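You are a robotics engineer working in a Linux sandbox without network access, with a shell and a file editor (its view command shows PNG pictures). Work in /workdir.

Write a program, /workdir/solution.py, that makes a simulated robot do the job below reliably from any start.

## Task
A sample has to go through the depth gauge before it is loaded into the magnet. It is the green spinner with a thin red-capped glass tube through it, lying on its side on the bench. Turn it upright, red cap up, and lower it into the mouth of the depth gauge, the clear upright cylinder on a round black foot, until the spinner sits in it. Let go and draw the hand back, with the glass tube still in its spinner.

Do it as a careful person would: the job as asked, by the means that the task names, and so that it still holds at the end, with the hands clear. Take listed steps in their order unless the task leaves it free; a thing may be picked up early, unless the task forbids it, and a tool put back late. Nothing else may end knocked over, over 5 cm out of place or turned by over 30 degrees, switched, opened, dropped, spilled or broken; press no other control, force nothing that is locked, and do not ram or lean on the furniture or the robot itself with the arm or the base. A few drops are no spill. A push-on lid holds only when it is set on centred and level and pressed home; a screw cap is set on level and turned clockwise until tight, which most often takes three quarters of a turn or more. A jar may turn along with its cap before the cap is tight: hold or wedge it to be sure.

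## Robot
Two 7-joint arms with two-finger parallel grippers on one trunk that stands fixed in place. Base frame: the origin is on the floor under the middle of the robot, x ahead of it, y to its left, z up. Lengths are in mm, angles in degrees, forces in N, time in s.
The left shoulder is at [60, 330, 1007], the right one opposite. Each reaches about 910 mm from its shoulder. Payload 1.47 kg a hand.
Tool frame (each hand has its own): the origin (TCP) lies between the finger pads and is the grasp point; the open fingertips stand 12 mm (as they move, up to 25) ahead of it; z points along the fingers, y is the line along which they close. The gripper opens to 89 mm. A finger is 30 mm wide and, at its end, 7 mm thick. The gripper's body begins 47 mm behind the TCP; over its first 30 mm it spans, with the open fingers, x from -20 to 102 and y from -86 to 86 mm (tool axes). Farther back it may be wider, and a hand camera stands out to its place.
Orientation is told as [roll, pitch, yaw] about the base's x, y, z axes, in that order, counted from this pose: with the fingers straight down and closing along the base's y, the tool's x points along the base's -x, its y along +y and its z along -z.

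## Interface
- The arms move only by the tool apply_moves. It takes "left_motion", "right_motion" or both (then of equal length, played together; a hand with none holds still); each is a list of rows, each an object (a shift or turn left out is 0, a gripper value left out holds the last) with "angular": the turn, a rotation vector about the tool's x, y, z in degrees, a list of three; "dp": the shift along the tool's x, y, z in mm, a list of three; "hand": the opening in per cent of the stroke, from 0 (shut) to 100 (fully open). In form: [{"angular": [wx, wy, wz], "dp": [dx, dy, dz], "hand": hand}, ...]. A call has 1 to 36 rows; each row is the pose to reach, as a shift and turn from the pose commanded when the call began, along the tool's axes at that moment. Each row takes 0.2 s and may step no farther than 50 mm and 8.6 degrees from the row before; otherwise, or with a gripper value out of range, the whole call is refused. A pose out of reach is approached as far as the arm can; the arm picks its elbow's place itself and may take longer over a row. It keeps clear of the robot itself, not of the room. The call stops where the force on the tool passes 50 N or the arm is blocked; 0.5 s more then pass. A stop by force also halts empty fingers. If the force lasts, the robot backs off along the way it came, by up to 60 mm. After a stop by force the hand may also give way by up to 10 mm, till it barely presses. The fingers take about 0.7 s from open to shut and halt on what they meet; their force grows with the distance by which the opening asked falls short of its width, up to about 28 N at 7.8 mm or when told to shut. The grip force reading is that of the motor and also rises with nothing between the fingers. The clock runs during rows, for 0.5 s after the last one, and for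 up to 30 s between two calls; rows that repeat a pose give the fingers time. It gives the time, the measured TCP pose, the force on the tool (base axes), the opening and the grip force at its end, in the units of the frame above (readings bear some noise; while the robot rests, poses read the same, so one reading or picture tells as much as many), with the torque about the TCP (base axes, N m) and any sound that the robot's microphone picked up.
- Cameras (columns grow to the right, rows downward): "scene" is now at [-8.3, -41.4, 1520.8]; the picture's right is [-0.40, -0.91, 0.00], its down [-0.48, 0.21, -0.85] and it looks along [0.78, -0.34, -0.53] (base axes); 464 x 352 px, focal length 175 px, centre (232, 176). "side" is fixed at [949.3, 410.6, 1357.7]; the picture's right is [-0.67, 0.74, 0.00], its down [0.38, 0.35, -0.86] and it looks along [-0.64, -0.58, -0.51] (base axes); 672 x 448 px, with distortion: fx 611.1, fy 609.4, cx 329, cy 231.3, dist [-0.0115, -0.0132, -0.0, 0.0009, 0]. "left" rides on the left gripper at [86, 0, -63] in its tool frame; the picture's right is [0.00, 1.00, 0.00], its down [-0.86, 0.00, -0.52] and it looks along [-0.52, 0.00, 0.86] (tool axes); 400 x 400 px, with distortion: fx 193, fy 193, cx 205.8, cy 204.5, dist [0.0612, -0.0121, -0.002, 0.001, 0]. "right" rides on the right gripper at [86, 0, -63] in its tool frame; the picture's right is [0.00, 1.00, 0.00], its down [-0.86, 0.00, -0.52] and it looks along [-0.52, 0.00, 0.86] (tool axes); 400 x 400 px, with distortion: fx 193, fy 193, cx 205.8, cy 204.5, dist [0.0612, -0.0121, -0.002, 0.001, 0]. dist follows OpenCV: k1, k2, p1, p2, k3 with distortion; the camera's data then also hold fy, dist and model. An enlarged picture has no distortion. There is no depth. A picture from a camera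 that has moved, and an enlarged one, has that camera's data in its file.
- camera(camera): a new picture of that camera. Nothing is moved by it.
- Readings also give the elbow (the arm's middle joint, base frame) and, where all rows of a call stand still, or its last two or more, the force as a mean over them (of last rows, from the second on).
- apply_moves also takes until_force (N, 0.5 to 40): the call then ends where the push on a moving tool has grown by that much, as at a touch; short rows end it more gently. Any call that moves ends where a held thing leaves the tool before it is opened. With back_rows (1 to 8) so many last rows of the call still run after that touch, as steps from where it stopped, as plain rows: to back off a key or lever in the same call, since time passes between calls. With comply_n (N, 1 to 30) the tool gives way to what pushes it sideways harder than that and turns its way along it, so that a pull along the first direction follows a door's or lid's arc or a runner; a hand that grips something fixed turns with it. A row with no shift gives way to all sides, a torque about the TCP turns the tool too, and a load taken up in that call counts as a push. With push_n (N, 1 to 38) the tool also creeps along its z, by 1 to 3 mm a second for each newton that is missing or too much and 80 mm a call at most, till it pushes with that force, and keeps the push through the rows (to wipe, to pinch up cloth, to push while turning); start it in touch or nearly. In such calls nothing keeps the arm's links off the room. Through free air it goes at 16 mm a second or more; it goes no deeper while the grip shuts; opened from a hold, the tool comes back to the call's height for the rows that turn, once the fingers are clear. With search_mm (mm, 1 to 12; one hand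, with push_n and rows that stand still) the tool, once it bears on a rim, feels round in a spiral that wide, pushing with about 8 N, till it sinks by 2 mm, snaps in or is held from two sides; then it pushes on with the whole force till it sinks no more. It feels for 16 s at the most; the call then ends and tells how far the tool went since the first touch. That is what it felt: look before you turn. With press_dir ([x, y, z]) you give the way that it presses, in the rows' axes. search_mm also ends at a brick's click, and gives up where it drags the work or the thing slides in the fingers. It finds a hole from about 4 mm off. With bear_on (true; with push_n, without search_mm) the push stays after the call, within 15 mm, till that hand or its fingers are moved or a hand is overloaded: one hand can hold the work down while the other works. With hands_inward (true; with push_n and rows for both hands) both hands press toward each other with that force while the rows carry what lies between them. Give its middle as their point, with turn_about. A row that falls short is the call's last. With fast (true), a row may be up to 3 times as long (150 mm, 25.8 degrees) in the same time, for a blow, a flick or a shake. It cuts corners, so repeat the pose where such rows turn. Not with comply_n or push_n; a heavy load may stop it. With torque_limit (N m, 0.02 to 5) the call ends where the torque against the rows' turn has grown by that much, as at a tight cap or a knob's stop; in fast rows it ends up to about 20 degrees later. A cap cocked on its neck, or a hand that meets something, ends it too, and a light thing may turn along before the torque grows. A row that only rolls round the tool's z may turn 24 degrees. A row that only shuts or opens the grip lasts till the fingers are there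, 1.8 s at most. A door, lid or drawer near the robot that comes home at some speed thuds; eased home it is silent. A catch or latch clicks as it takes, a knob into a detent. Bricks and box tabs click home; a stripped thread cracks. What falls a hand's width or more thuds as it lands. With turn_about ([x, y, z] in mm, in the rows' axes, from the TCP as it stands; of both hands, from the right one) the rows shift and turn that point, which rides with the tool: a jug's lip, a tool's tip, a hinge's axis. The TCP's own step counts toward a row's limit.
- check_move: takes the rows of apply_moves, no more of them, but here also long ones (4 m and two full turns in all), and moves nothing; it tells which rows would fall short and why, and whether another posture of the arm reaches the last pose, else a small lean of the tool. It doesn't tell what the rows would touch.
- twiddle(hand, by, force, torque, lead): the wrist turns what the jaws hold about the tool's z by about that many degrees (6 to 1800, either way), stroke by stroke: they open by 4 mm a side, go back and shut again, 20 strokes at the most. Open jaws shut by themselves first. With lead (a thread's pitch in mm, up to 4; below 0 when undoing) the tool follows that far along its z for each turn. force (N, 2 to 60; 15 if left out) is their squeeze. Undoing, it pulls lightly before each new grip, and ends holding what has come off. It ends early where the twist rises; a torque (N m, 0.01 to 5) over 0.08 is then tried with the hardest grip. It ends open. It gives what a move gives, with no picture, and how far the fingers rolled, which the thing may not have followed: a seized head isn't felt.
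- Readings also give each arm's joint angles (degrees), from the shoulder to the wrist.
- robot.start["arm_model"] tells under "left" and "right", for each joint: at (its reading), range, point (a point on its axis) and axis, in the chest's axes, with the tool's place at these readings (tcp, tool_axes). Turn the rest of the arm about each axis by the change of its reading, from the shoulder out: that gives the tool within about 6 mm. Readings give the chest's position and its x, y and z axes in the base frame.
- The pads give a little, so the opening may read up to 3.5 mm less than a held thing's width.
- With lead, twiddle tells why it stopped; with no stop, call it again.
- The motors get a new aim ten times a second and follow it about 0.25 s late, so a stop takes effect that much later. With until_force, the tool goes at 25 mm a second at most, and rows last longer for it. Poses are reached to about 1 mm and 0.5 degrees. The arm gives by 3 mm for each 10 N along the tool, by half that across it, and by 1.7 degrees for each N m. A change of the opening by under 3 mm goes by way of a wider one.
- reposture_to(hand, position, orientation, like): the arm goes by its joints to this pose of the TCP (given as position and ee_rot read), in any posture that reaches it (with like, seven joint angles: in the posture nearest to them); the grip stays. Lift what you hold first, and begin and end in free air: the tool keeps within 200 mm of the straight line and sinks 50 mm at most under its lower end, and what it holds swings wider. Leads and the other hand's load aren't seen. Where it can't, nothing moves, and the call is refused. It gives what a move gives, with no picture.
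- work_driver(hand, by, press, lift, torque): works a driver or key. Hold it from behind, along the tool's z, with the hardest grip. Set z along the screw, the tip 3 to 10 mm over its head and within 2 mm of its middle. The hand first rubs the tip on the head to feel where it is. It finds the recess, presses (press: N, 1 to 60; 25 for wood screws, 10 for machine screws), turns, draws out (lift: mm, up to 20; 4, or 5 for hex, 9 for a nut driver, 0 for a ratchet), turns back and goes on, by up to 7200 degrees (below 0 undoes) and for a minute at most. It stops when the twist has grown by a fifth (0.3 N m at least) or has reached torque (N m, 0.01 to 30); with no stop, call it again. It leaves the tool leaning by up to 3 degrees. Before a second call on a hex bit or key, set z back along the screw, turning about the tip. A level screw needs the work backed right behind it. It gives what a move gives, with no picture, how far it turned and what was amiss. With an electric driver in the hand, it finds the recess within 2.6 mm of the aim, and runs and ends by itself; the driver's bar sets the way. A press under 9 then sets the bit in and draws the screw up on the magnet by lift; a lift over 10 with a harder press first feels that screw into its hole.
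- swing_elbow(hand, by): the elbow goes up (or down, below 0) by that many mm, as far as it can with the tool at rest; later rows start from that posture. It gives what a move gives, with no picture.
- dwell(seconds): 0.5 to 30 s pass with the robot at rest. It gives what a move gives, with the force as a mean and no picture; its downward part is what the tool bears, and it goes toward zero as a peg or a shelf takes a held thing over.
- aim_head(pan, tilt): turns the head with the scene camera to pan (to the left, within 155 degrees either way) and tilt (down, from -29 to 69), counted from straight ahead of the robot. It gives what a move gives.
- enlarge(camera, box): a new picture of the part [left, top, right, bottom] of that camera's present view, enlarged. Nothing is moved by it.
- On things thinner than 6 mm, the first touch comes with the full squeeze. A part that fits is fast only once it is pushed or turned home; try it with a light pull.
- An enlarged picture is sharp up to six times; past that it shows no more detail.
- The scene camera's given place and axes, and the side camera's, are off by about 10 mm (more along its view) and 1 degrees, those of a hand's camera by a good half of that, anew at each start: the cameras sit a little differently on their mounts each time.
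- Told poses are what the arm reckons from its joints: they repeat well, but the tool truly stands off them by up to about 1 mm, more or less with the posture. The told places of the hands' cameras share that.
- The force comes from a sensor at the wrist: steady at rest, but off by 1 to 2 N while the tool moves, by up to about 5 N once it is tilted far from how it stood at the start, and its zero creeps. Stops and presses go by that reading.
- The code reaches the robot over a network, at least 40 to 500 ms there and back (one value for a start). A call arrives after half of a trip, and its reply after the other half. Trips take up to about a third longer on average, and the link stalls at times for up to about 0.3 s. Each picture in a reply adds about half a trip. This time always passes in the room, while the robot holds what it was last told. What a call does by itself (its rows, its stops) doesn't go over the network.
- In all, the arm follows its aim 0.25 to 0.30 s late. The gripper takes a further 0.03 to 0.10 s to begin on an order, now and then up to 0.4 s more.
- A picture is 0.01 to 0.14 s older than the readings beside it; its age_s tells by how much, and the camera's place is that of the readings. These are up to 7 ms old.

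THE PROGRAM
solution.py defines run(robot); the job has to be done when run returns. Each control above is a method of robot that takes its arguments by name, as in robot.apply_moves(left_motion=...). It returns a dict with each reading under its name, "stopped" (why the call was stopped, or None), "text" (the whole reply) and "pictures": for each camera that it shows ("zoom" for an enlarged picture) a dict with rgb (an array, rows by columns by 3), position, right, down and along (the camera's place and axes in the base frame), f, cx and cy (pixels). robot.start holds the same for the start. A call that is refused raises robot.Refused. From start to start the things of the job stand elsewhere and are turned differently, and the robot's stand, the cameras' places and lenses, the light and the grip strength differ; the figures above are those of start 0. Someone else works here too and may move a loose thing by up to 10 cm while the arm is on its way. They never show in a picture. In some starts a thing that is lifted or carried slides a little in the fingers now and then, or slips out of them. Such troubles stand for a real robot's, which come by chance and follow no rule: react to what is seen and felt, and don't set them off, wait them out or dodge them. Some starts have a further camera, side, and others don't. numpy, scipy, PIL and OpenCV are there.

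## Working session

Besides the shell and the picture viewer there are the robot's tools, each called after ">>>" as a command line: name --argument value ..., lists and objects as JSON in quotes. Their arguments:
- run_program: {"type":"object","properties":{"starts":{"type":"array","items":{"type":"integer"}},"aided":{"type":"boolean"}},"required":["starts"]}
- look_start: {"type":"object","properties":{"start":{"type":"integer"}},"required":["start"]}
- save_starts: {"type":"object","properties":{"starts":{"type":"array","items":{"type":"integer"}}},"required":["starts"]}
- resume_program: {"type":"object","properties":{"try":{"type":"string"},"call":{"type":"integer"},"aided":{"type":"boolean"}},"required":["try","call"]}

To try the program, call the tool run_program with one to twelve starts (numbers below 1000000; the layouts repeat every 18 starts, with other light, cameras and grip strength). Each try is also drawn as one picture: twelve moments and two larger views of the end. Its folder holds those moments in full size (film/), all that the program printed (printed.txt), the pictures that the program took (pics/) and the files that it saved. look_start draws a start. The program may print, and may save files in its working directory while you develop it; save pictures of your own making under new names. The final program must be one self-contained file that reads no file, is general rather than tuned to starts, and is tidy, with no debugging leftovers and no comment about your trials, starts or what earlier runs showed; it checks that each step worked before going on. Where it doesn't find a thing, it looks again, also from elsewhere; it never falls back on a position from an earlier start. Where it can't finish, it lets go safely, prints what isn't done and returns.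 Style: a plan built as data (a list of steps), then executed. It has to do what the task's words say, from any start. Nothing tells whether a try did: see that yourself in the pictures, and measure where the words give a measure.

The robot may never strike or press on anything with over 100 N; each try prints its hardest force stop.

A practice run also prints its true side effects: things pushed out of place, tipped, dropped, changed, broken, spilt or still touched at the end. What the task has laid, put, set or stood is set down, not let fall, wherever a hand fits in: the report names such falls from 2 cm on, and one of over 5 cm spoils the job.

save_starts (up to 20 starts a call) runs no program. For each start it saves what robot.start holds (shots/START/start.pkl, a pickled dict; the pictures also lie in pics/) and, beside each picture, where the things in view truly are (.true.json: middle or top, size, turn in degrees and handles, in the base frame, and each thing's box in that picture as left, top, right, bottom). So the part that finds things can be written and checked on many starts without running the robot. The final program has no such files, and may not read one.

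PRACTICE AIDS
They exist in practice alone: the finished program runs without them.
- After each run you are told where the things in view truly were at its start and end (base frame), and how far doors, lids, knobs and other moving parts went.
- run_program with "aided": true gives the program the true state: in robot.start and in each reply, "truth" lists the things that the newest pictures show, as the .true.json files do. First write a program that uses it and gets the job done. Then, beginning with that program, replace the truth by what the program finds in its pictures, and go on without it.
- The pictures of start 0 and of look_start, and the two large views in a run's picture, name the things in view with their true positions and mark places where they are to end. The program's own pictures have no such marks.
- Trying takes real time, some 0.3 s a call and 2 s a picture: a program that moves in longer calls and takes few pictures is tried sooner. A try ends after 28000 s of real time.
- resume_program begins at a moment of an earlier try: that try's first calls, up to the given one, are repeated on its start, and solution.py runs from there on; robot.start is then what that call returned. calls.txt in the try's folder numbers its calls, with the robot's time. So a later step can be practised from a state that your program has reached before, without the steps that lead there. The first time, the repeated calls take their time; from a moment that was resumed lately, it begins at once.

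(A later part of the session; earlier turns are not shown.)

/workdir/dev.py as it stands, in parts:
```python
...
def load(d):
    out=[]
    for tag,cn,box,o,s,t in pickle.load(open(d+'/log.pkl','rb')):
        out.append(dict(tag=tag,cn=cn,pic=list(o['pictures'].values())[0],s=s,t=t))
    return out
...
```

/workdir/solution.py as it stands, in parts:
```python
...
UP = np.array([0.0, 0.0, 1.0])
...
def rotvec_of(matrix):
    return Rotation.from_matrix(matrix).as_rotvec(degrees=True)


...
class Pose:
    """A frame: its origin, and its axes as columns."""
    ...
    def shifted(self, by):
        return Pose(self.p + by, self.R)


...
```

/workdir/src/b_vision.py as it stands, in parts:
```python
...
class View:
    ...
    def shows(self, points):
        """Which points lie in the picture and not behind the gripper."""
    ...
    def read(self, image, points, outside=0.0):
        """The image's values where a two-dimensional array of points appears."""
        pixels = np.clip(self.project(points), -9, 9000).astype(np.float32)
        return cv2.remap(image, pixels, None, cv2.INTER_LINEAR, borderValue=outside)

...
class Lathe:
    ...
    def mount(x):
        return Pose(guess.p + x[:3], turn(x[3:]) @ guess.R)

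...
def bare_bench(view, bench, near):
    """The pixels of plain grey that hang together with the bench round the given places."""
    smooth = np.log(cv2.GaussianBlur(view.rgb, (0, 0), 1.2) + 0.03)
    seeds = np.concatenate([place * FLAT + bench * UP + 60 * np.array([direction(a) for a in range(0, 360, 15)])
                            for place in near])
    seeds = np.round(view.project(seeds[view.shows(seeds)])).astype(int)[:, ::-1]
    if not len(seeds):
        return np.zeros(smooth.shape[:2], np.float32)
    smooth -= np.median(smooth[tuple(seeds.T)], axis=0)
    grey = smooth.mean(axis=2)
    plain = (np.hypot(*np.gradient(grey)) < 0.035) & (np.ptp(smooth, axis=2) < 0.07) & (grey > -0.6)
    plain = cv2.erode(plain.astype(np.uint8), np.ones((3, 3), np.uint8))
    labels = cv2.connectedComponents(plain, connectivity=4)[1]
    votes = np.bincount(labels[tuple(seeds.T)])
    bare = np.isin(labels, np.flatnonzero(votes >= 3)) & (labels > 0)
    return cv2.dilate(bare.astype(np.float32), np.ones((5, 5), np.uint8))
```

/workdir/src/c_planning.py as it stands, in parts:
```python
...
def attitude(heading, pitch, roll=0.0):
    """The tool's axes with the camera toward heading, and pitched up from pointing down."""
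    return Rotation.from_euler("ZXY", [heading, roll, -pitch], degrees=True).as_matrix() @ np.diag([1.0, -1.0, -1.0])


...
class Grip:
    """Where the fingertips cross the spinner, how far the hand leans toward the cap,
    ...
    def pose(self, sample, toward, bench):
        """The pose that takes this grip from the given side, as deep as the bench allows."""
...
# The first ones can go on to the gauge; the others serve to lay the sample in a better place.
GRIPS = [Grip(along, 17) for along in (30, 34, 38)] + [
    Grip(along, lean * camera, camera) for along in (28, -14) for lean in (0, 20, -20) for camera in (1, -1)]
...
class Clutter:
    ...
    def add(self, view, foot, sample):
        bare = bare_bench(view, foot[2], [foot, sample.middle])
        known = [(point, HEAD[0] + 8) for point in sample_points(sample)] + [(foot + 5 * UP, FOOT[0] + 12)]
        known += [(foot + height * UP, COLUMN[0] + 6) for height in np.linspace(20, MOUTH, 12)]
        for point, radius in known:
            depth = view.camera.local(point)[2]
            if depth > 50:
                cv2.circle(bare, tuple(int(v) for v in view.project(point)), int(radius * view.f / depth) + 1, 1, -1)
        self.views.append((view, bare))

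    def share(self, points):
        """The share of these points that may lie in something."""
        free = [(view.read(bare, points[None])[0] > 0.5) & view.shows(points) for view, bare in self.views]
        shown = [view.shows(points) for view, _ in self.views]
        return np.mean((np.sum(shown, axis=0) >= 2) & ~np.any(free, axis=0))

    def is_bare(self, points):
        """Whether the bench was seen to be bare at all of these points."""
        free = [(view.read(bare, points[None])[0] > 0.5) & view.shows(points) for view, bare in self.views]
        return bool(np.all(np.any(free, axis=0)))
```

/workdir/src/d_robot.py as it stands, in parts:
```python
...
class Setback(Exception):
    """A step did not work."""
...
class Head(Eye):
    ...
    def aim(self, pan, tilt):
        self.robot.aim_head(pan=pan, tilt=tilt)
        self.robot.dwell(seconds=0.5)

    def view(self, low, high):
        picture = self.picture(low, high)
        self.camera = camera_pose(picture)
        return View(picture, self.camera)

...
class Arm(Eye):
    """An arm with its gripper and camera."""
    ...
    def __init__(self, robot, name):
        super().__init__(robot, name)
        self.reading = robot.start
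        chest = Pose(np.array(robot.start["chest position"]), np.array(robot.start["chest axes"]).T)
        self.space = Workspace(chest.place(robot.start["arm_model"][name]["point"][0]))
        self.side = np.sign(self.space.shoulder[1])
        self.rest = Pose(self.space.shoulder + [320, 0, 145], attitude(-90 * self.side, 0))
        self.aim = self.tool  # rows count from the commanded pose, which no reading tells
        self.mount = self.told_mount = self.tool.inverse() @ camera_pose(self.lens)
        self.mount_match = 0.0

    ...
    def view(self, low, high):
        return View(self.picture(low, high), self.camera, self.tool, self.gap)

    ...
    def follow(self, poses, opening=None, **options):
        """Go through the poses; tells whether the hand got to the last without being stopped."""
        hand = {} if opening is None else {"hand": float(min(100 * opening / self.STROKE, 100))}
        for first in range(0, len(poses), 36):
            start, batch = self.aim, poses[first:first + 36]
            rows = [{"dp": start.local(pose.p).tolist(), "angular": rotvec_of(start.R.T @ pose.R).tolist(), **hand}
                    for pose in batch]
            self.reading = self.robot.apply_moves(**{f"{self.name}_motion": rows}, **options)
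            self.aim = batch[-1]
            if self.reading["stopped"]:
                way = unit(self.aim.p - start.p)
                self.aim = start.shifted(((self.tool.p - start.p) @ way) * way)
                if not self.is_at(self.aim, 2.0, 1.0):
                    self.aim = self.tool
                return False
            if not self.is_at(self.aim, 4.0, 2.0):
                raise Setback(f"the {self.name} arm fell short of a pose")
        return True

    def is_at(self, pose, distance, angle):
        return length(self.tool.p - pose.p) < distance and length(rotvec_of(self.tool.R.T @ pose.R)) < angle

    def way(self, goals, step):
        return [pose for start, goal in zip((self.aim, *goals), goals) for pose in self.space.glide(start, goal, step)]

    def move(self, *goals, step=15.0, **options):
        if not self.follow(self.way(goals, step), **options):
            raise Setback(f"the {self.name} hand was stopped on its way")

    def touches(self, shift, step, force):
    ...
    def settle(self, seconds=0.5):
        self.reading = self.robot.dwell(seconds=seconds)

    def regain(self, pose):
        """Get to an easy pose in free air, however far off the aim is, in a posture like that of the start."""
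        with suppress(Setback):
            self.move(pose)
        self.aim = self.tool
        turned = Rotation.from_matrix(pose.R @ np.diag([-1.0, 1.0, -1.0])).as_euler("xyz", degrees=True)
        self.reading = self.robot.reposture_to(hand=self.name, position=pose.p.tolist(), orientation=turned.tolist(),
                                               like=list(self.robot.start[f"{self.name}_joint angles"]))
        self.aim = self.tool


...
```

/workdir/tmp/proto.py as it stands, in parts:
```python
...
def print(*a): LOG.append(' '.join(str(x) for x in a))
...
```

```bash
cd /workdir && cat src/e_job.py; cat devtail.py; cat tmp/cycle.py; cat rep.py; cat lg.sh
```

```text
# ---------------------------------------------------------------------------- the job

HEAD_AIMS = [(0, 43), (0, 58), (25, 45), (-25, 45), (0, 30), (45, 55), (-45, 55)]  # pan, tilt
HAND_LOOKS = [(120, 15), (20, 35), (-120, 15), (70, 5), (-60, 25)]  # heading away from the other arm, pitch
BENCH_LEVELS = np.arange(640, 961, 40)
FEELING = [np.zeros(3)] + [radius * direction(angle + 25 * radius) for radius in (1.2, 2.2) for angle in (0, 180, 60, 240, 120, 300)]

# How far a sample may be from a guess: along it, sideways, up; yaw, pitch; the tube's slide.
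FROM_AFAR = (30, 30, 5, 20, 1, 3)
FROM_NEAR = (20, 20, 10, 20, 5, 3)
IN_HAND = (10, 10, 10, 10, 10, 0.01)


class Job:
    """What is known of the things, and the steps that act on them."""

    def __init__(self, robot):
        self.head = Head(robot, "scene")
        self.arms = [Arm(robot, "right"), Arm(robot, "left")]
        self.foot = None  # the middle of the gauge's underside, and with that the bench's height
        self.sample = None  # where the sample was last seen at rest
        self.held = None  # the sample in the tool's frame, while it is held
        self.hold_seen = False
        self.grip = None
        self.failed_grips = []
        self.clutter = Clutter()
        self.upset = False

    # ------------------------------------------------------------------------ helpers

    def bulk(self):
        """The points that travel with the tool, and the level over which they meet nothing."""
        points, level = hand_points(self.arm.gap), self.foot[2] + MOUTH
        if self.held is None:
            return points, max(level, self.sample.at(CAP_TOP[2])[2]) + 2 * HEADROOM
        return np.concatenate([points, sample_points(self.held)]), level + HEADROOM

    def fly(self, goal):
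        """Go up and across to over the goal."""
        arm = self.arm
        if not arm.follow(arm.space.flight(arm.aim, goal, *self.bulk(), 40 if self.held is None else 20)):
            raise Setback(f"the {arm.name} hand was stopped on its way")
        arm.settle()

    def change_to(self, arm):
        if arm is not self.arm:
            self.fly(self.arm.rest)
            self.arm = arm

    def find_gauge(self, eye, view, doubt=14.0, height_spread=40.0):
        levels = BENCH_LEVELS if self.foot is None else self.foot[2:]
        return spot(lambda guess: confirm_gauge(eye, guess, doubt, height_spread), self.foot,
                    lambda: gauge_candidates(view or eye.overview(), levels))

    def find_sample(self, eye, view, spread):
        return spot(lambda guess: confirm_sample(eye, guess, 10, spread), self.sample,
                    lambda: sample_candidates(view, self.foot[2]))

    def height(self):
        """How high the held spinner's middle is over the bench."""
        return self.arm.tool.place(self.held.middle)[2] - self.foot[2]

    def still_holds(self):
        return self.arm.gap > self.grip.width - 5

    def grip_cost(self, arm, grip, sample):
        """How unwelcome a grip is; one that cannot go on to the gauge costs over 100."""
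        pose = arm.space.gripping(grip, sample, self.foot[2])
        if not arm.space.reaches(pose):
            return np.inf
        clearance = arm.space.clearance(pose, sample, grip.opening, self.foot)
        if clearance < 0.5:
            return np.inf
        return (GRIPS.index(grip) + 10 * max(4 - clearance, 0) + 2 * (arm is not self.arm)
                + 100 * (not arm.space.can_insert(sample.moved(pose.inverse()), self.foot))
                + 2000 * self.crowding(pose, grip.opening) + 60 * self.failed_grips.count((arm, grip)))

    def crowding(self, pose, opening):
        points = pose.place(hand_points(opening))
        low = points[points[:, 2] < self.foot[2] + 90]
        return self.clutter.share(low) if len(low) else 0.0

    def best_grip(self, arms):
        options = [(self.grip_cost(arm, grip, self.sample), arm, grip) for arm in arms for grip in GRIPS]
        cost, arm, grip = min(options, key=lambda option: option[0])
        if cost == np.inf:
            raise Setback("no hand can get at the sample")
        return arm, grip

    def better_place(self):
        """The nearest way to lay the held sample so that a hand can take it on to the gauge, and that hand."""
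        origin, heading, bench = self.sample.middle, bearing(self.sample.axis), self.foot[2]
        changes = [(x, y, by) for x in range(-125, 126, 25) for y in range(-125, 126, 25) for by in range(-180, 180, 15)]
        for x, y, by in sorted(changes, key=lambda change: np.hypot(*change[:2]) + abs(change[2])):
            target = lying(origin + [x, y, 0], heading + by, bench)
            pose = placing(self.held, target, -UP)
            if not self.arm.space.reaches(pose, 8):
                continue
            for arm in self.arms:
                next_pose = arm.space.gripping(GRIPS[0], target, bench)
                if (arm.space.reaches(next_pose, 15)
                        and arm.space.can_insert(target.moved(next_pose.inverse()), self.foot)
                        and self.has_room(target, pose) and self.grip_cost(arm, GRIPS[0], target) < 10):
                    return target, arm
        return None, None

    def has_room(self, target, pose):
        """Whether the held sample can be laid there with the hand in this pose."""
        line = sample_points(target) * FLAT + self.foot[2] * UP
        beside = 18 * np.cross(UP, target.axis)
        return (gauge_clearance(line, self.foot) > 0 and length((line - self.foot) * FLAT).min() > FOOT[0] + 25
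                and self.clutter.is_bare(np.concatenate([line - beside, line, line + beside]))
                and self.arm.space.clearance(pose, target, self.grip.opening, self.foot) > 10
                and self.crowding(pose, self.grip.opening) < 0.004)

    def recheck_sample(self):
        sample = confirm_sample(self.arm, self.sample, 8, FROM_NEAR)
        if sample is None:
            self.sample = lying(self.sample.middle, bearing(self.sample.axis), self.foot[2])
            raise Setback("the sample is no longer where it was")
        moved, self.sample = length(sample.at(30) - self.sample.at(30)), sample
        if moved > 8:
            raise Setback("the sample has moved")

    def recheck_gauge(self):
        """Look at the gauge from where the hand is; where it is not in its place, look for it from elsewhere."""
        foot = confirm_gauge(self.arm, self.foot, 6, 1.0)
        if foot is not None:
            self.foot = foot * FLAT + self.foot[2] * UP
            return
        for heading, pitch in HAND_LOOKS[1:]:
            self.fly(self.arm.space.looking(self.foot, heading * self.arm.side, pitch))
            foot = self.find_gauge(self.arm, None, height_spread=1.0)
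            if foot is not None:
                self.foot = foot * FLAT + self.foot[2] * UP
                raise Setback("the gauge had to be found again")
        raise Setback("the gauge is not to be seen")

    def line_up(self, height, tolerance, offset=0.0):
        """Bring the stem over the gauge's mouth by sight, with the spinner's middle at that height.

        Each correction ends going down, so that the joints' play lies as it will when lowering.
        """
        arm = self.arm
        for _ in range(4):
            arm.settle()
            self.look_at_hold()
            self.recheck_gauge()
            if self.hold_is_unfit():
                raise Setback("the sample has slid too far in the fingers")
            goal, tool = arm.space.upright(self.held, self.foot + offset, height), arm.tool
            stem_end = self.held.at(STEM[1])
            if length((goal.place(stem_end) - tool.place(stem_end)) * FLAT) < tolerance and arm.is_at(goal, 12, 0.7):
                return
            goal = Pose(arm.aim.p + goal.p - tool.p, goal.R @ tool.R.T @ arm.aim.R)
            arm.move(goal.shifted(4 * UP), goal, step=2.5, until_force=5)

    # ------------------------------------------------------------------------ steps

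    def clear_view(self):
        if self.sample is not None:
            self.fly(self.arm.rest)
        for arm in self.arms:
            arm.move(arm.rest, step=40)

    def survey(self):
        foot = sample = None
        for pan, tilt in HEAD_AIMS:
            self.head.aim(pan, tilt)
            view = self.head.overview()
            if foot is None:
                foot = self.find_gauge(self.head, view)
                self.foot = self.foot if foot is None else foot
            if sample is None and self.foot is not None:
                sample = self.find_sample(self.head, view, FROM_AFAR)
            if foot is not None and sample is not None:
                self.sample = sample
                self.arm = min(self.arms, key=lambda arm: arm.space.stretch(arm.space.gripping(GRIPS[0], sample, foot[2])))
                return
        raise Setback(f"the {'gauge' if foot is None else 'sample'} is not to be seen")

    def measure(self):
        arm, heights, sightings = self.arm, [], 0
        self.clutter = Clutter()
        for heading, pitch in HAND_LOOKS:
            self.fly(arm.space.looking((self.foot + self.sample.middle) / 2, heading * arm.side, pitch))
            if arm.gap < arm.STROKE - 2:
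                arm.open_to(arm.STROKE)
            if arm.mount_match < 0.9:
                arm.calibrate()
            if arm.mount_match < 0.8:
                continue
            view = arm.overview()
            foot = self.find_gauge(arm, view)
            if foot is not None:
                heights.append(foot[2])
                self.foot = foot * FLAT + np.mean(heights) * UP
            sample = self.find_sample(arm, view, FROM_NEAR)
            if sample is not None:
                self.sample, sightings = sample, sightings + 1
            self.clutter.add(view, self.foot, self.sample)
            if len(heights) >= 2 and sightings >= 2:
                return
        if not heights or not sightings:
            raise Setback(f"the {arm.name} hand's camera does not show both things")

    def choose_grip(self):
        arm, self.grip = self.best_grip([self.arm] if self.sample.stands else self.arms)
        if arm is not self.arm:
            self.change_to(arm)
            self.measure()
            self.grip = self.best_grip([arm])[1]

    def reach(self):
        arm = self.arm

        def pose():
            return arm.space.gripping(self.grip, self.sample, self.foot[2])

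        self.fly(arm.space.backed_off(pose()))
        foot = self.find_gauge(arm, None, 8, 1.0)
        if foot is not None and length(foot - self.foot) > 6:
            raise Setback("the gauge has moved")
        arm.open_to(self.grip.opening)
        self.recheck_sample()
        self.feel_way(arm.space.backed_off(pose()))
        self.recheck_sample()
        self.feel_way(arm.space.backed_off(pose(), 25), pose().shifted(4 * UP))
        if self.sample.stands or not arm.touches(-11 * UP, 1.2, 3):
            self.feel_way(pose())
        else:
            arm.move(arm.aim.shifted(1.6 * UP))

    def feel_way(self, *goals):
        """Go toward the grip, stopping at any touch; a grip that meets something is less welcome after."""
        if not self.arm.follow(self.arm.way(goals, 10), until_force=4):
            self.failed_grips.append((self.arm, self.grip))
            raise Setback("the hand met something on its way to the spinner")

    def close(self):
        self.arm.open_to(self.grip.width - 10)
        if not self.grip.width - 4 < self.arm.gap < self.grip.width + 2:
            raise Setback("the fingers did not close on the spinner")
        self.held, self.failed_grips = self.sample.moved(self.arm.tool.inverse()), []

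    def lift(self):
        self.arm.move(self.arm.space.drawn_in(self.arm.aim.shifted(30 * UP)), step=10)

    def look_at_hold(self):
        if not self.still_holds():
            raise Setback("the sample has slipped out of the fingers")
        tool, held = self.arm.tool, self.held
        pinch = held.at(self.grip.along)
        swings = [turn([0, angle, 0]) for angle in (0, 12, -12, 25, -25)]
        sample = confirm_sample(self.arm, held.moved(tool), 5, IN_HAND) or spot(
            lambda guess: confirm_sample(self.arm, guess, 10, FROM_NEAR), None,
            lambda: [held.moved(tool @ Pose(pinch - swing @ pinch, swing)) for swing in swings])
        self.hold_seen = sample is not None
        if self.hold_seen:
            self.held = sample.moved(tool.inverse())

    def hold_is_unfit(self):
        return not (self.hold_seen and self.arm.space.can_insert(self.held, self.foot))

    def lay_better(self):
        target, arm = self.better_place()
        self.lay(target or self.sample)
        if arm is None:
            raise Setback("no hand can bring the sample to the gauge")
        self.change_to(arm)

    def lay(self, target):
        """Set the held sample down by touch, and let go."""
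        arm = self.arm
        pose = placing(self.held, target, arm.space.outward(target.middle) if target.stands else -UP)
        self.fly(pose)
        if arm.follow(arm.space.glide(arm.aim, pose.shifted(8 * UP), 10), until_force=4):
            arm.touches(-14 * UP, 1.2, 3)
        if arm.tool.p[2] > pose.p[2] + 15:
            raise Setback("the sample did not get down to the bench")
        self.sample, self.held = target, None
        arm.follow([arm.aim.shifted(0.5 * UP)] * 3, self.grip.opening)
        arm.move(arm.space.backed_off(arm.aim), step=10)

    def turn_upright(self):
        self.fly(self.arm.space.upright(self.held, self.foot, TIP_AT_MOUTH - self.held.slide))

    def lead_tube_in(self):
        self.line_up(TIP_AT_MOUTH - self.held.slide + HEADROOM / 2, 1.5)
        if self.arm.touches((ON_RIM + 6 - self.height()) * UP, 5, 3) and self.height() > ON_RIM + 15:
            raise Setback("the tube did not go into the gauge")

    def seat(self):
        arm = self.arm
        for offset in FEELING:
            self.line_up(ON_RIM + 6, 0.45, offset)
            arm.touches((SEATED - 6 - self.height()) * UP, 2, 3)
            if self.height() < ON_RIM - 8:
                break
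            arm.move(arm.aim.shifted(6 * UP))
        if self.still_holds() and self.height() > SEATED + 3:
            arm.touches((SEATED - 6 - self.height()) * UP, 1.5, 5)
        self.look_at_hold()
        if self.height() > SEATED + 12:
            raise Setback("the spinner did not go down into its seat")

    def let_go(self):
        self.sample, self.held = Sample(self.foot + SEATED * UP, UP, self.sample.slide), None
        self.arm.open_to(55)
        self.arm.move(self.arm.space.backed_off(self.arm.aim, 80))

    def check_result(self):
        arm = self.arm
        arm.open_to(arm.STROKE)
        foot = self.find_gauge(arm, None, 8, 1.0)
        self.foot = self.foot if foot is None else foot * FLAT + self.foot[2] * UP
        guesses = [Sample(self.foot + height * UP, UP, self.sample.slide) for height in np.linspace(SEATED, ON_RIM, 4)]
        sample = spot(lambda guess: confirm_sample(arm, guess, 8, FROM_NEAR), None, lambda: guesses)
        self.sample = sample or lying(self.foot, 0, self.foot[2])
        if sample is None or length(sample.middle - guesses[0].middle) > 5 or angle_between(sample.axis, UP) > 6:
            raise Setback("the spinner is not seen sitting in the gauge with its tube")

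    def draw_back(self):
        self.fly(self.arm.rest)

    # ------------------------------------------------------------------------ after a setback

    def take_stock(self):
        """Find out whether the sample is still held, and regain a known pose of the arm."""
        arm = self.arm
        arm.settle(1.5)
        if self.held is not None and not self.still_holds():
            last = self.held.moved(arm.tool)
            self.sample, self.held = lying(last.middle, bearing(last.axis), self.foot[2]), None
        if not arm.is_at(arm.aim, 4.0, 2.0):
            arm.aim = arm.tool
            if self.sample is not None:
                points, level = self.bulk()
                arm.regain(arm.space.raised(arm.tool, points, level + 60, ease=40))
        if self.held is None and self.grip is not None and arm.gap < self.grip.opening - 2:
            arm.open_to(self.grip.opening)

    def give_up(self):
        self.take_stock()
        if self.held is not None:
            self.lay(self.sample)
        self.clear_view()


@dataclass(frozen=True)
class Step:
    """A step of the plan. After a setback the plan goes on at retry, or at HOLD while the sample is held."""
    name: str
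    action: Callable
    retry: str
    only_if: Callable = None
    then: str = None


CLEAR = "move the hands out of the view"
MEASURE = "measure the gauge and the sample from close by"
HOLD = "see how the sample sits in the fingers"
LET_GO = "let go"

PLAN = [
    Step(CLEAR, Job.clear_view, retry=CLEAR),
    Step("find the gauge and the sample", Job.survey, retry=CLEAR),
    Step(MEASURE, Job.measure, retry=CLEAR, only_if=lambda job: not job.sample.stands),
    Step("choose a hand and a grip", Job.choose_grip, retry=MEASURE),
    Step("reach for the spinner", Job.reach, retry=MEASURE),
    Step("grip the spinner", Job.close, retry=MEASURE),
    Step("lift the sample", Job.lift, retry=MEASURE),
    Step(HOLD, Job.look_at_hold, retry=MEASURE),
    Step("lay the sample down for a better grip", Job.lay_better, retry=MEASURE, only_if=Job.hold_is_unfit, then=MEASURE),
    Step("turn the sample upright over the gauge", Job.turn_upright, retry=MEASURE),
    Step("lead the tube into the gauge's mouth", Job.lead_tube_in, retry=LET_GO),
    Step("lower the spinner into its seat", Job.seat, retry=LET_GO),
    Step(LET_GO, Job.let_go, retry=LET_GO),
    Step("check that the spinner sits in the gauge with its tube", Job.check_result, retry=MEASURE),
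    Step("draw the hand back", Job.draw_back, retry="draw the hand back"),
]
MOST_DETOURS = 12


def run(robot):
    job = Job(robot)
    names = [step.name for step in PLAN]
    index = detours = 0
    while index < len(PLAN) and detours <= MOST_DETOURS:
        step, jump = PLAN[index], None
        try:
            if job.upset:
                job.take_stock()
                job.upset, jump = False, step.retry if job.held is None else HOLD
            elif step.only_if is None or step.only_if(job):
                step.action(job)
                jump = step.then
                detours += jump is not None
            index = index + 1 if jump is None else names.index(jump)
        except (Setback, robot.Refused) as setback:
            print(f"Could not {step.name}: {setback}.")
            job.upset, detours = True, detours + 1
    if index == len(PLAN):
        print("Done: the spinner sits upright in the depth gauge with its tube, and the hands are clear.")
        return
    try:
        job.give_up()
    except (Setback, robot.Refused) as setback:
        print(f"Could not clear the hands: {setback}.")
    print("Not done: " + "; ".join(step.name for step in PLAN[index:] if step.then is None) + ".")


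# ======== development logging (not part of the final program)
import pickle as _pk, time as _time, traceback as _tb
np.set_printoptions(precision=2, suppress=True, linewidth=250)
_L=[]; _PICS=[]; _T={}; _S={}
def _log(*a): _L.append(' '.join(str(x) for x in a))
def _note(o):
    t=o.get('truth')
    if t is None: return
    if isinstance(t,dict): t=t['things']
    for x in t:
        if 'centre' in x:
            if x['name']=='tube cap' and x['centre'][1]>300: continue
            _T[x['name']]=np.array(x['centre'],float)
        elif x['name']=='depth gauge': _T['goal']=np.array(x['top'],float)
class _Robot:
    def __init__(s,r): s._r=r; s.start=r.start; s.Refused=r.Refused; _note(r.start); _S.update(r.start)
    def __getattr__(s,name):
        def f(**k):
            o=getattr(s._r,name)(**k); _note(o)
            if 'left_position' in o:
                _S.update(o); h='left' if 'left_motion' in k or k.get('hand')=='left' else 'right'
                rows=k.get(h+'_motion',[])
                _log('   ',o['time_s'],name,h,len(rows),{a:b for a,b in k.items() if not a.endswith('motion')},np.array(rows[-1]['dp']) if rows else '',rows[-1].get('hand','') if rows else '','->',o[h+'_position'],'J',[round(j) for j in o[h+'_joint angles']],'F',o[h+'_contact_force'],'gap',o[h+'_finger_gap'],[l[:150] for l in o['text'].split('\n') if not l.startswith(('left','right','chest','head','time','truth'))],_T.get('loaded spinner',''))
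            for n,p in o.get('pictures',{}).items():
                _PICS.append(dict(n=len(_PICS),k=k,pic=p,s={a:b for a,b in _S.items() if a not in('pictures','truth')},t=dict(_T)))
            return o
        return f
def _wrap():
    g=globals(); fg,fs,fm=fit_gauge,fit_sample,fit_mount
    def fit_gauge_(view,guess,doubt,hs):
        r=fg(view,guess,doubt,hs); _PICS[-1].update(kind='G',cam=(view.camera.p,view.camera.R),guess=guess,doubt=doubt,spread=hs,out=r[0],match=r[1])
        _log('      G#%d'%(len(_PICS)-1),guess,'->',r[0],round(r[1],2),'err',(r[0]-_T['goal']+[0,0,81]) if 'goal' in _T else ''); return r
    def fit_sample_(view,guess,doubt,sp):
        r=fs(view,guess,doubt,sp); s=r[0]; _PICS[-1].update(kind='S',cam=(view.camera.p,view.camera.R),guess=(guess.middle,guess.axis,guess.slide),doubt=doubt,spread=sp,out=(s.middle,s.axis,s.slide),match=r[1])
        h=s.moved(view.tool.inverse()) if view.tool is not None and view.gap<30 else None
        _log('      S#%d'%(len(_PICS)-1),guess.middle,'->',s.middle,s.axis,round(s.slide,1),{k:round(v,2) for k,v in r[1].items()},'err',(s.middle-_T['loaded spinner']) if 'loaded spinner' in _T else '',*(('held',h.middle,round(bearing([h.axis[0],-h.axis[2]]),1)) if h else ())); return r
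    def fit_mount_(views,gap,guess):
        r=fm(views,gap,guess); _log('      M#%d'%(len(_PICS)-1),r[0].p-guess.p,rotvec_of(r[0].R@guess.R.T),round(r[1],2)); return r
    fo=fit_mouth
    def fit_mouth_(view,foot):
        r=fo(view,foot); _log('      mouth',r[0]-foot,round(r[1],2),view.shows(r[0])); return r
    g.update(fit_mouth=fit_mouth_,fit_gauge=fit_gauge_,fit_sample=fit_sample_,fit_mount=fit_mount_)
    ca=Clutter.add
    def add(self,view,foot,sample):
        ca(self,view,foot,sample); im=np.clip(view.rgb[...,::-1]*190,0,255); b=self.views[-1][1]; im[b<.5]*=[.6,.6,1.2]
        _PICS.append(dict(n=len(_PICS),k={},pic=dict(rgb=np.clip(im[...,::-1],0,255).astype(np.uint8)),clutter=True)); _log('      C#%d'%(len(_PICS)-1))
    Clutter.add=add
    bg=Job.best_grip
    def best_grip(self,arms):
        for a in arms:
            _log('      costs',a.name,np.array([self.grip_cost(a,g,self.sample) for g in GRIPS]).round(0),[(round(float(a.space.clearance(P,self.sample,g.opening,self.foot)),1),round(float(self.crowding(P,g.opening)),3)) for g in GRIPS[:3] for P in [a.space.gripping(g,self.sample,self.foot[2])]])
        return bg(self,arms)
    Job.best_grip=best_grip
    def w(st):
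        def act(job):
            _log('STEP',st.name); t=_time.process_time()
            try: st.action(job)
            finally: _log('  cpu %.1f'%(_time.process_time()-t),job.arm.name,job.grip,'foot',job.foot,'stretch %.0f'%job.arm.space.stretch(job.arm.tool),'low %.1f'%job.arm.tool.place(hand_points(job.arm.gap))[:,2].min(),'height %.1f'%job.height() if job.held else '')
        return Step(st.name,act,st.retry,st.only_if,st.then)
    PLAN[:]=[w(s) for s in PLAN]
    import builtins
    def pr(*a): _log('PRINT',*a); builtins.print(*a)
    g['print']=pr
_run=run
def run(robot):
    _wrap()
    try: _run(_Robot(robot))
    except Exception: _log(_tb.format_exc()); raise
    finally:
        open('mylog.txt','w').write('\n'.join(_L)+'\n'); _pk.dump(_PICS,open('log.pkl','wb'))

def _cyc(self):
    arm=self.arm
    for i in range(14):
        self.close(); g0=arm.gap; self.lift(); g1=arm.gap; self.look_at_hold(); h0=self.held
        a=arm.aim; arm.follow([a.shifted(d) for d in (20*UP,0*UP,20*UP-[15,0,0],0*UP)]); self.look_at_hold()
        _log('CYCLE',self.grip.along,g0,g1,arm.gap,h0.middle,self.held.middle-h0.middle)
        t=self.sample; pose=placing(self.held,t,turn(2.5*t.axis)@-UP)
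        arm.move(pose.shifted(1*UP)); self.held=None; arm.open_to(34)
        self.grip=GRIPS[2 if i%2 else 0]
        P=lambda: arm.space.gripping(self.grip,self.sample,self.foot[2])
        arm.move(arm.space.backed_off(P(),40)); self.recheck_sample(); arm.move(P().shifted(4*UP)); arm.touches(-11*UP,1.2,3); arm.move(arm.aim.shifted(1.6*UP))
    raise RuntimeError('end')
PLAN[:]=[Step(s.name,_cyc,s.retry) if s.action is Job.close else s for s in PLAN]
_run2=run
def run(robot):
    try: _run2(robot)
    except RuntimeError: pass
import sys,glob,re
for d in sorted(glob.glob('runs/%s_*'%sys.argv[1]),key=lambda d:int(d.split('start')[1])):
    T=open(d+'/mylog.txt').read(); n=int(d.split('start')[1])
    seat=[len(re.findall(r"'until_force': 3",x.split('STEP')[0])) for x in T.split('STEP lower')[1:]]
    M=re.findall(r'M#.* ([\d.]+)$',T,re.M); F=re.findall(r'foot \[.* ([\d.]+) *\]',T)
    H=re.findall(r'held \[(.*)\] (\S+)',T); H=[[float(v) for v in h[0].split()]+[float(h[1])] for h in H]
    import numpy as np
    print(n,n%18,'t',re.findall(r'^ +([\d.]+) ',T,re.M)[-1],'seat',seat,'M',M,'z',F[-1:],'hold range',np.ptp(H,axis=0).round(1) if H else '',set(re.findall(r'(\w+) Grip\(along=(\S+), lean=(\S+), camera=(\S+)\)',T)),re.findall(r'heard: ([^\']*)',T),'TRACEBACK' if 'Traceback' in T else '')
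#!/bin/sh
# compact log view
sed -e 's/apply_moves//; s/ J \[[^]]*\]//; s/  */ /g; s/stopped in row \([0-9]*\) ([a-z]* hand): the force on the tool changed[^"]*/TOUCH \1/; s/ err *$//; s/\(\.[0-9][0-9]\)[0-9]*/\1/g' -e "s/'green': //; s/'red': //; s/'dark': //; s/'until_force': /uf/; s/ {} / /; s/ \[\] *$//" runs/$1/mylog.txt | grep -v "^ cpu\|^ mouth"
```

```bash
cd /workdir && cp -r src src_v1 && python - <<'E'
import re
def sub(f,a,b):
    t=open(f).read(); assert t.count(a)==1,(f,a,t.count(a)); open(f,'w').write(t.replace(a,b))
sub('src/b_vision.py','axis=2) < 0.07)','axis=2) < 0.085)')
sub('src/c_planning.py','HEAD[0] + 8) for','HEAD[0] + 14) for')
sub('src/c_planning.py','GRIPS = [Grip(along, 17) for along in (30, 34, 38)] + [','GRIPS = [Grip(along, lean) for along in (30, 34, 38) for lean in (17, 12)] + [')
sub('src/c_planning.py','''    def share(self, points):
        """The share of these points that may lie in something."""
        free = [(view.read(bare, points[None])[0] > 0.5) & view.shows(points) for view, bare in self.views]
        shown = [view.shows(points) for view, _ in self.views]
        return np.mean((np.sum(shown, axis=0) >= 2) & ~np.any(free, axis=0))

    def is_bare(self, points):
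        """Whether the bench was seen to be bare at all of these points."""
        free = [(view.read(bare, points[None])[0] > 0.5) & view.shows(points) for view, bare in self.views]
        return bool(np.all(np.any(free, axis=0)))
''','''    def free(self, points):
        """Which of these points were seen with nothing but the bench behind them."""
        return np.any([(view.read(bare, points[None])[0] > 0.5) & view.shows(points) for view, bare in self.views], axis=0)

    def share(self, points):
        """The share of these points that may lie in something."""
        shown = np.sum([view.shows(points) for view, _ in self.views], axis=0)
        return np.mean((shown >= 2) & ~self.free(points))
''')
sub('src/d_robot.py','''        self.aim = self.tool  # rows count from the commanded pose, which no reading tells
''','''        self.lookout = Pose(self.rest.p, attitude(135 * self.side, -15))
        self.aim = self.tool  # rows count from the commanded pose, which no reading tells
        self.astray = False
''')
sub('src/d_robot.py','''            if not self.is_at(self.aim, 4.0, 2.0):
                raise Setback(f"the {self.name} arm fell short of a pose")
        return True
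''','''            if not self.is_at(self.aim, 4.0, 2.0):
                self.settle(1.0)
            if not self.is_at(self.aim, 4.0, 2.0):
                self.astray = True
                raise Setback(f"the {self.name} arm fell short of a pose")
        return True

    def travel(self, poses, **options):
        if not self.follow(poses, **options):
            raise Setback(f"the {self.name} hand was stopped ({self.reading['stopped']})")
''')
sub('src/d_robot.py','''        if not self.follow(self.way(goals, step), **options):
            raise Setback(f"the {self.name} hand was stopped on its way")
''','''        self.travel(self.way(goals, step), **options)
''')
sub('src/d_robot.py','''    def regain(self, pose):
        """Get to an easy pose in free air, however far off the aim is, in a posture like that of the start."""
        with suppress(Setback):
            self.move(pose)
        self.aim = self.tool
''','''    def regain(self, pose):
        """Rise to an easy pose in free air, however far off the aim is, in a posture like that of the start."""
        with suppress(Setback):
            self.move(self.aim.shifted((pose.p - self.aim.p) * UP), pose)
''')
sub('src/d_robot.py','''                                               like=list(self.robot.start[f"{self.name}_joint angles"]))
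        self.aim = self.tool
''','''                                               like=list(self.robot.start[f"{self.name}_joint angles"]))
        self.aim, self.astray = self.tool, False
''')
E
ls shots | head -50 | tr '\n' ' '; python - <<'E'
import pickle,glob,numpy as np,sys
sys.path.insert(0,'/workdir')
from solution import *
L=[]
for d in glob.glob('/workdir/shots/*/start.pkl'):
    s=pickle.load(open(d,'rb'))
    class R: start=s
    for n in('left','right'):
        a=Arm(R,n); L.append([*a.mount.p,*rotvec_of(a.mount.R),a.lens['f']])
L=np.array(L); print(len(L),L.min(0),L.max(0))
E
grep -h "stopped\|left the tool" runs/008_*/mylog.txt | grep -v "force on the tool changed" | cut -c1-400 | head
```

```text
0 1 10 11 12 13 14 15 16 17 18 19 2 3 4 5 6 7 8 9 40 [ 84.2   -0.75 -63.3  -24.49 -24.55  87.42 193.  ] [ 87.1    0.7  -58.   -24.25 -24.32  87.73 193.  ]
    45.0 apply_moves right 33 {} [ -92.01 -111.24 -213.78]  -> [635.9, -4.5, 996.9] J [19, 43, 19, 52, -11, 86, 106] F [-0.5, 0.1, 1.5] gap 14.8 ['heard: thud', 'stopped in row 11 (right hand): the held thing left the tool; the commanded pose is now the measured one'] 
PRINT Could not turn the sample upright over the gauge: the right hand was stopped on its way.
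    115.6 apply_moves right 7 {} [ -21.95   -0.06 -112.33]  -> [673.2, -10.6, 857.9] J [13, 50, 20, 66, -4, 62, 113] F [0.4, -0.6, -0.1] gap 14.8 ['stopped in row 1 (right hand): the held thing left the tool; the commanded pose is now the measured one'] 
PRINT Could not lay the sample down for a better grip: the right hand was stopped on its way.
    74.9 apply_moves right 23 {} [ -94.72  -35.62 -222.35]  -> [631.1, -71.7, 956.2] J [19, 30, 2, 79, 11, 70, 94] F [-1.0, -0.3, 1.4] gap 15.1 ['stopped in row 7 (right hand): the held thing left the tool; the commanded pose is now the measured one'] 
PRINT Could not turn the sample upright over the gauge: the right hand was stopped on its way.
```

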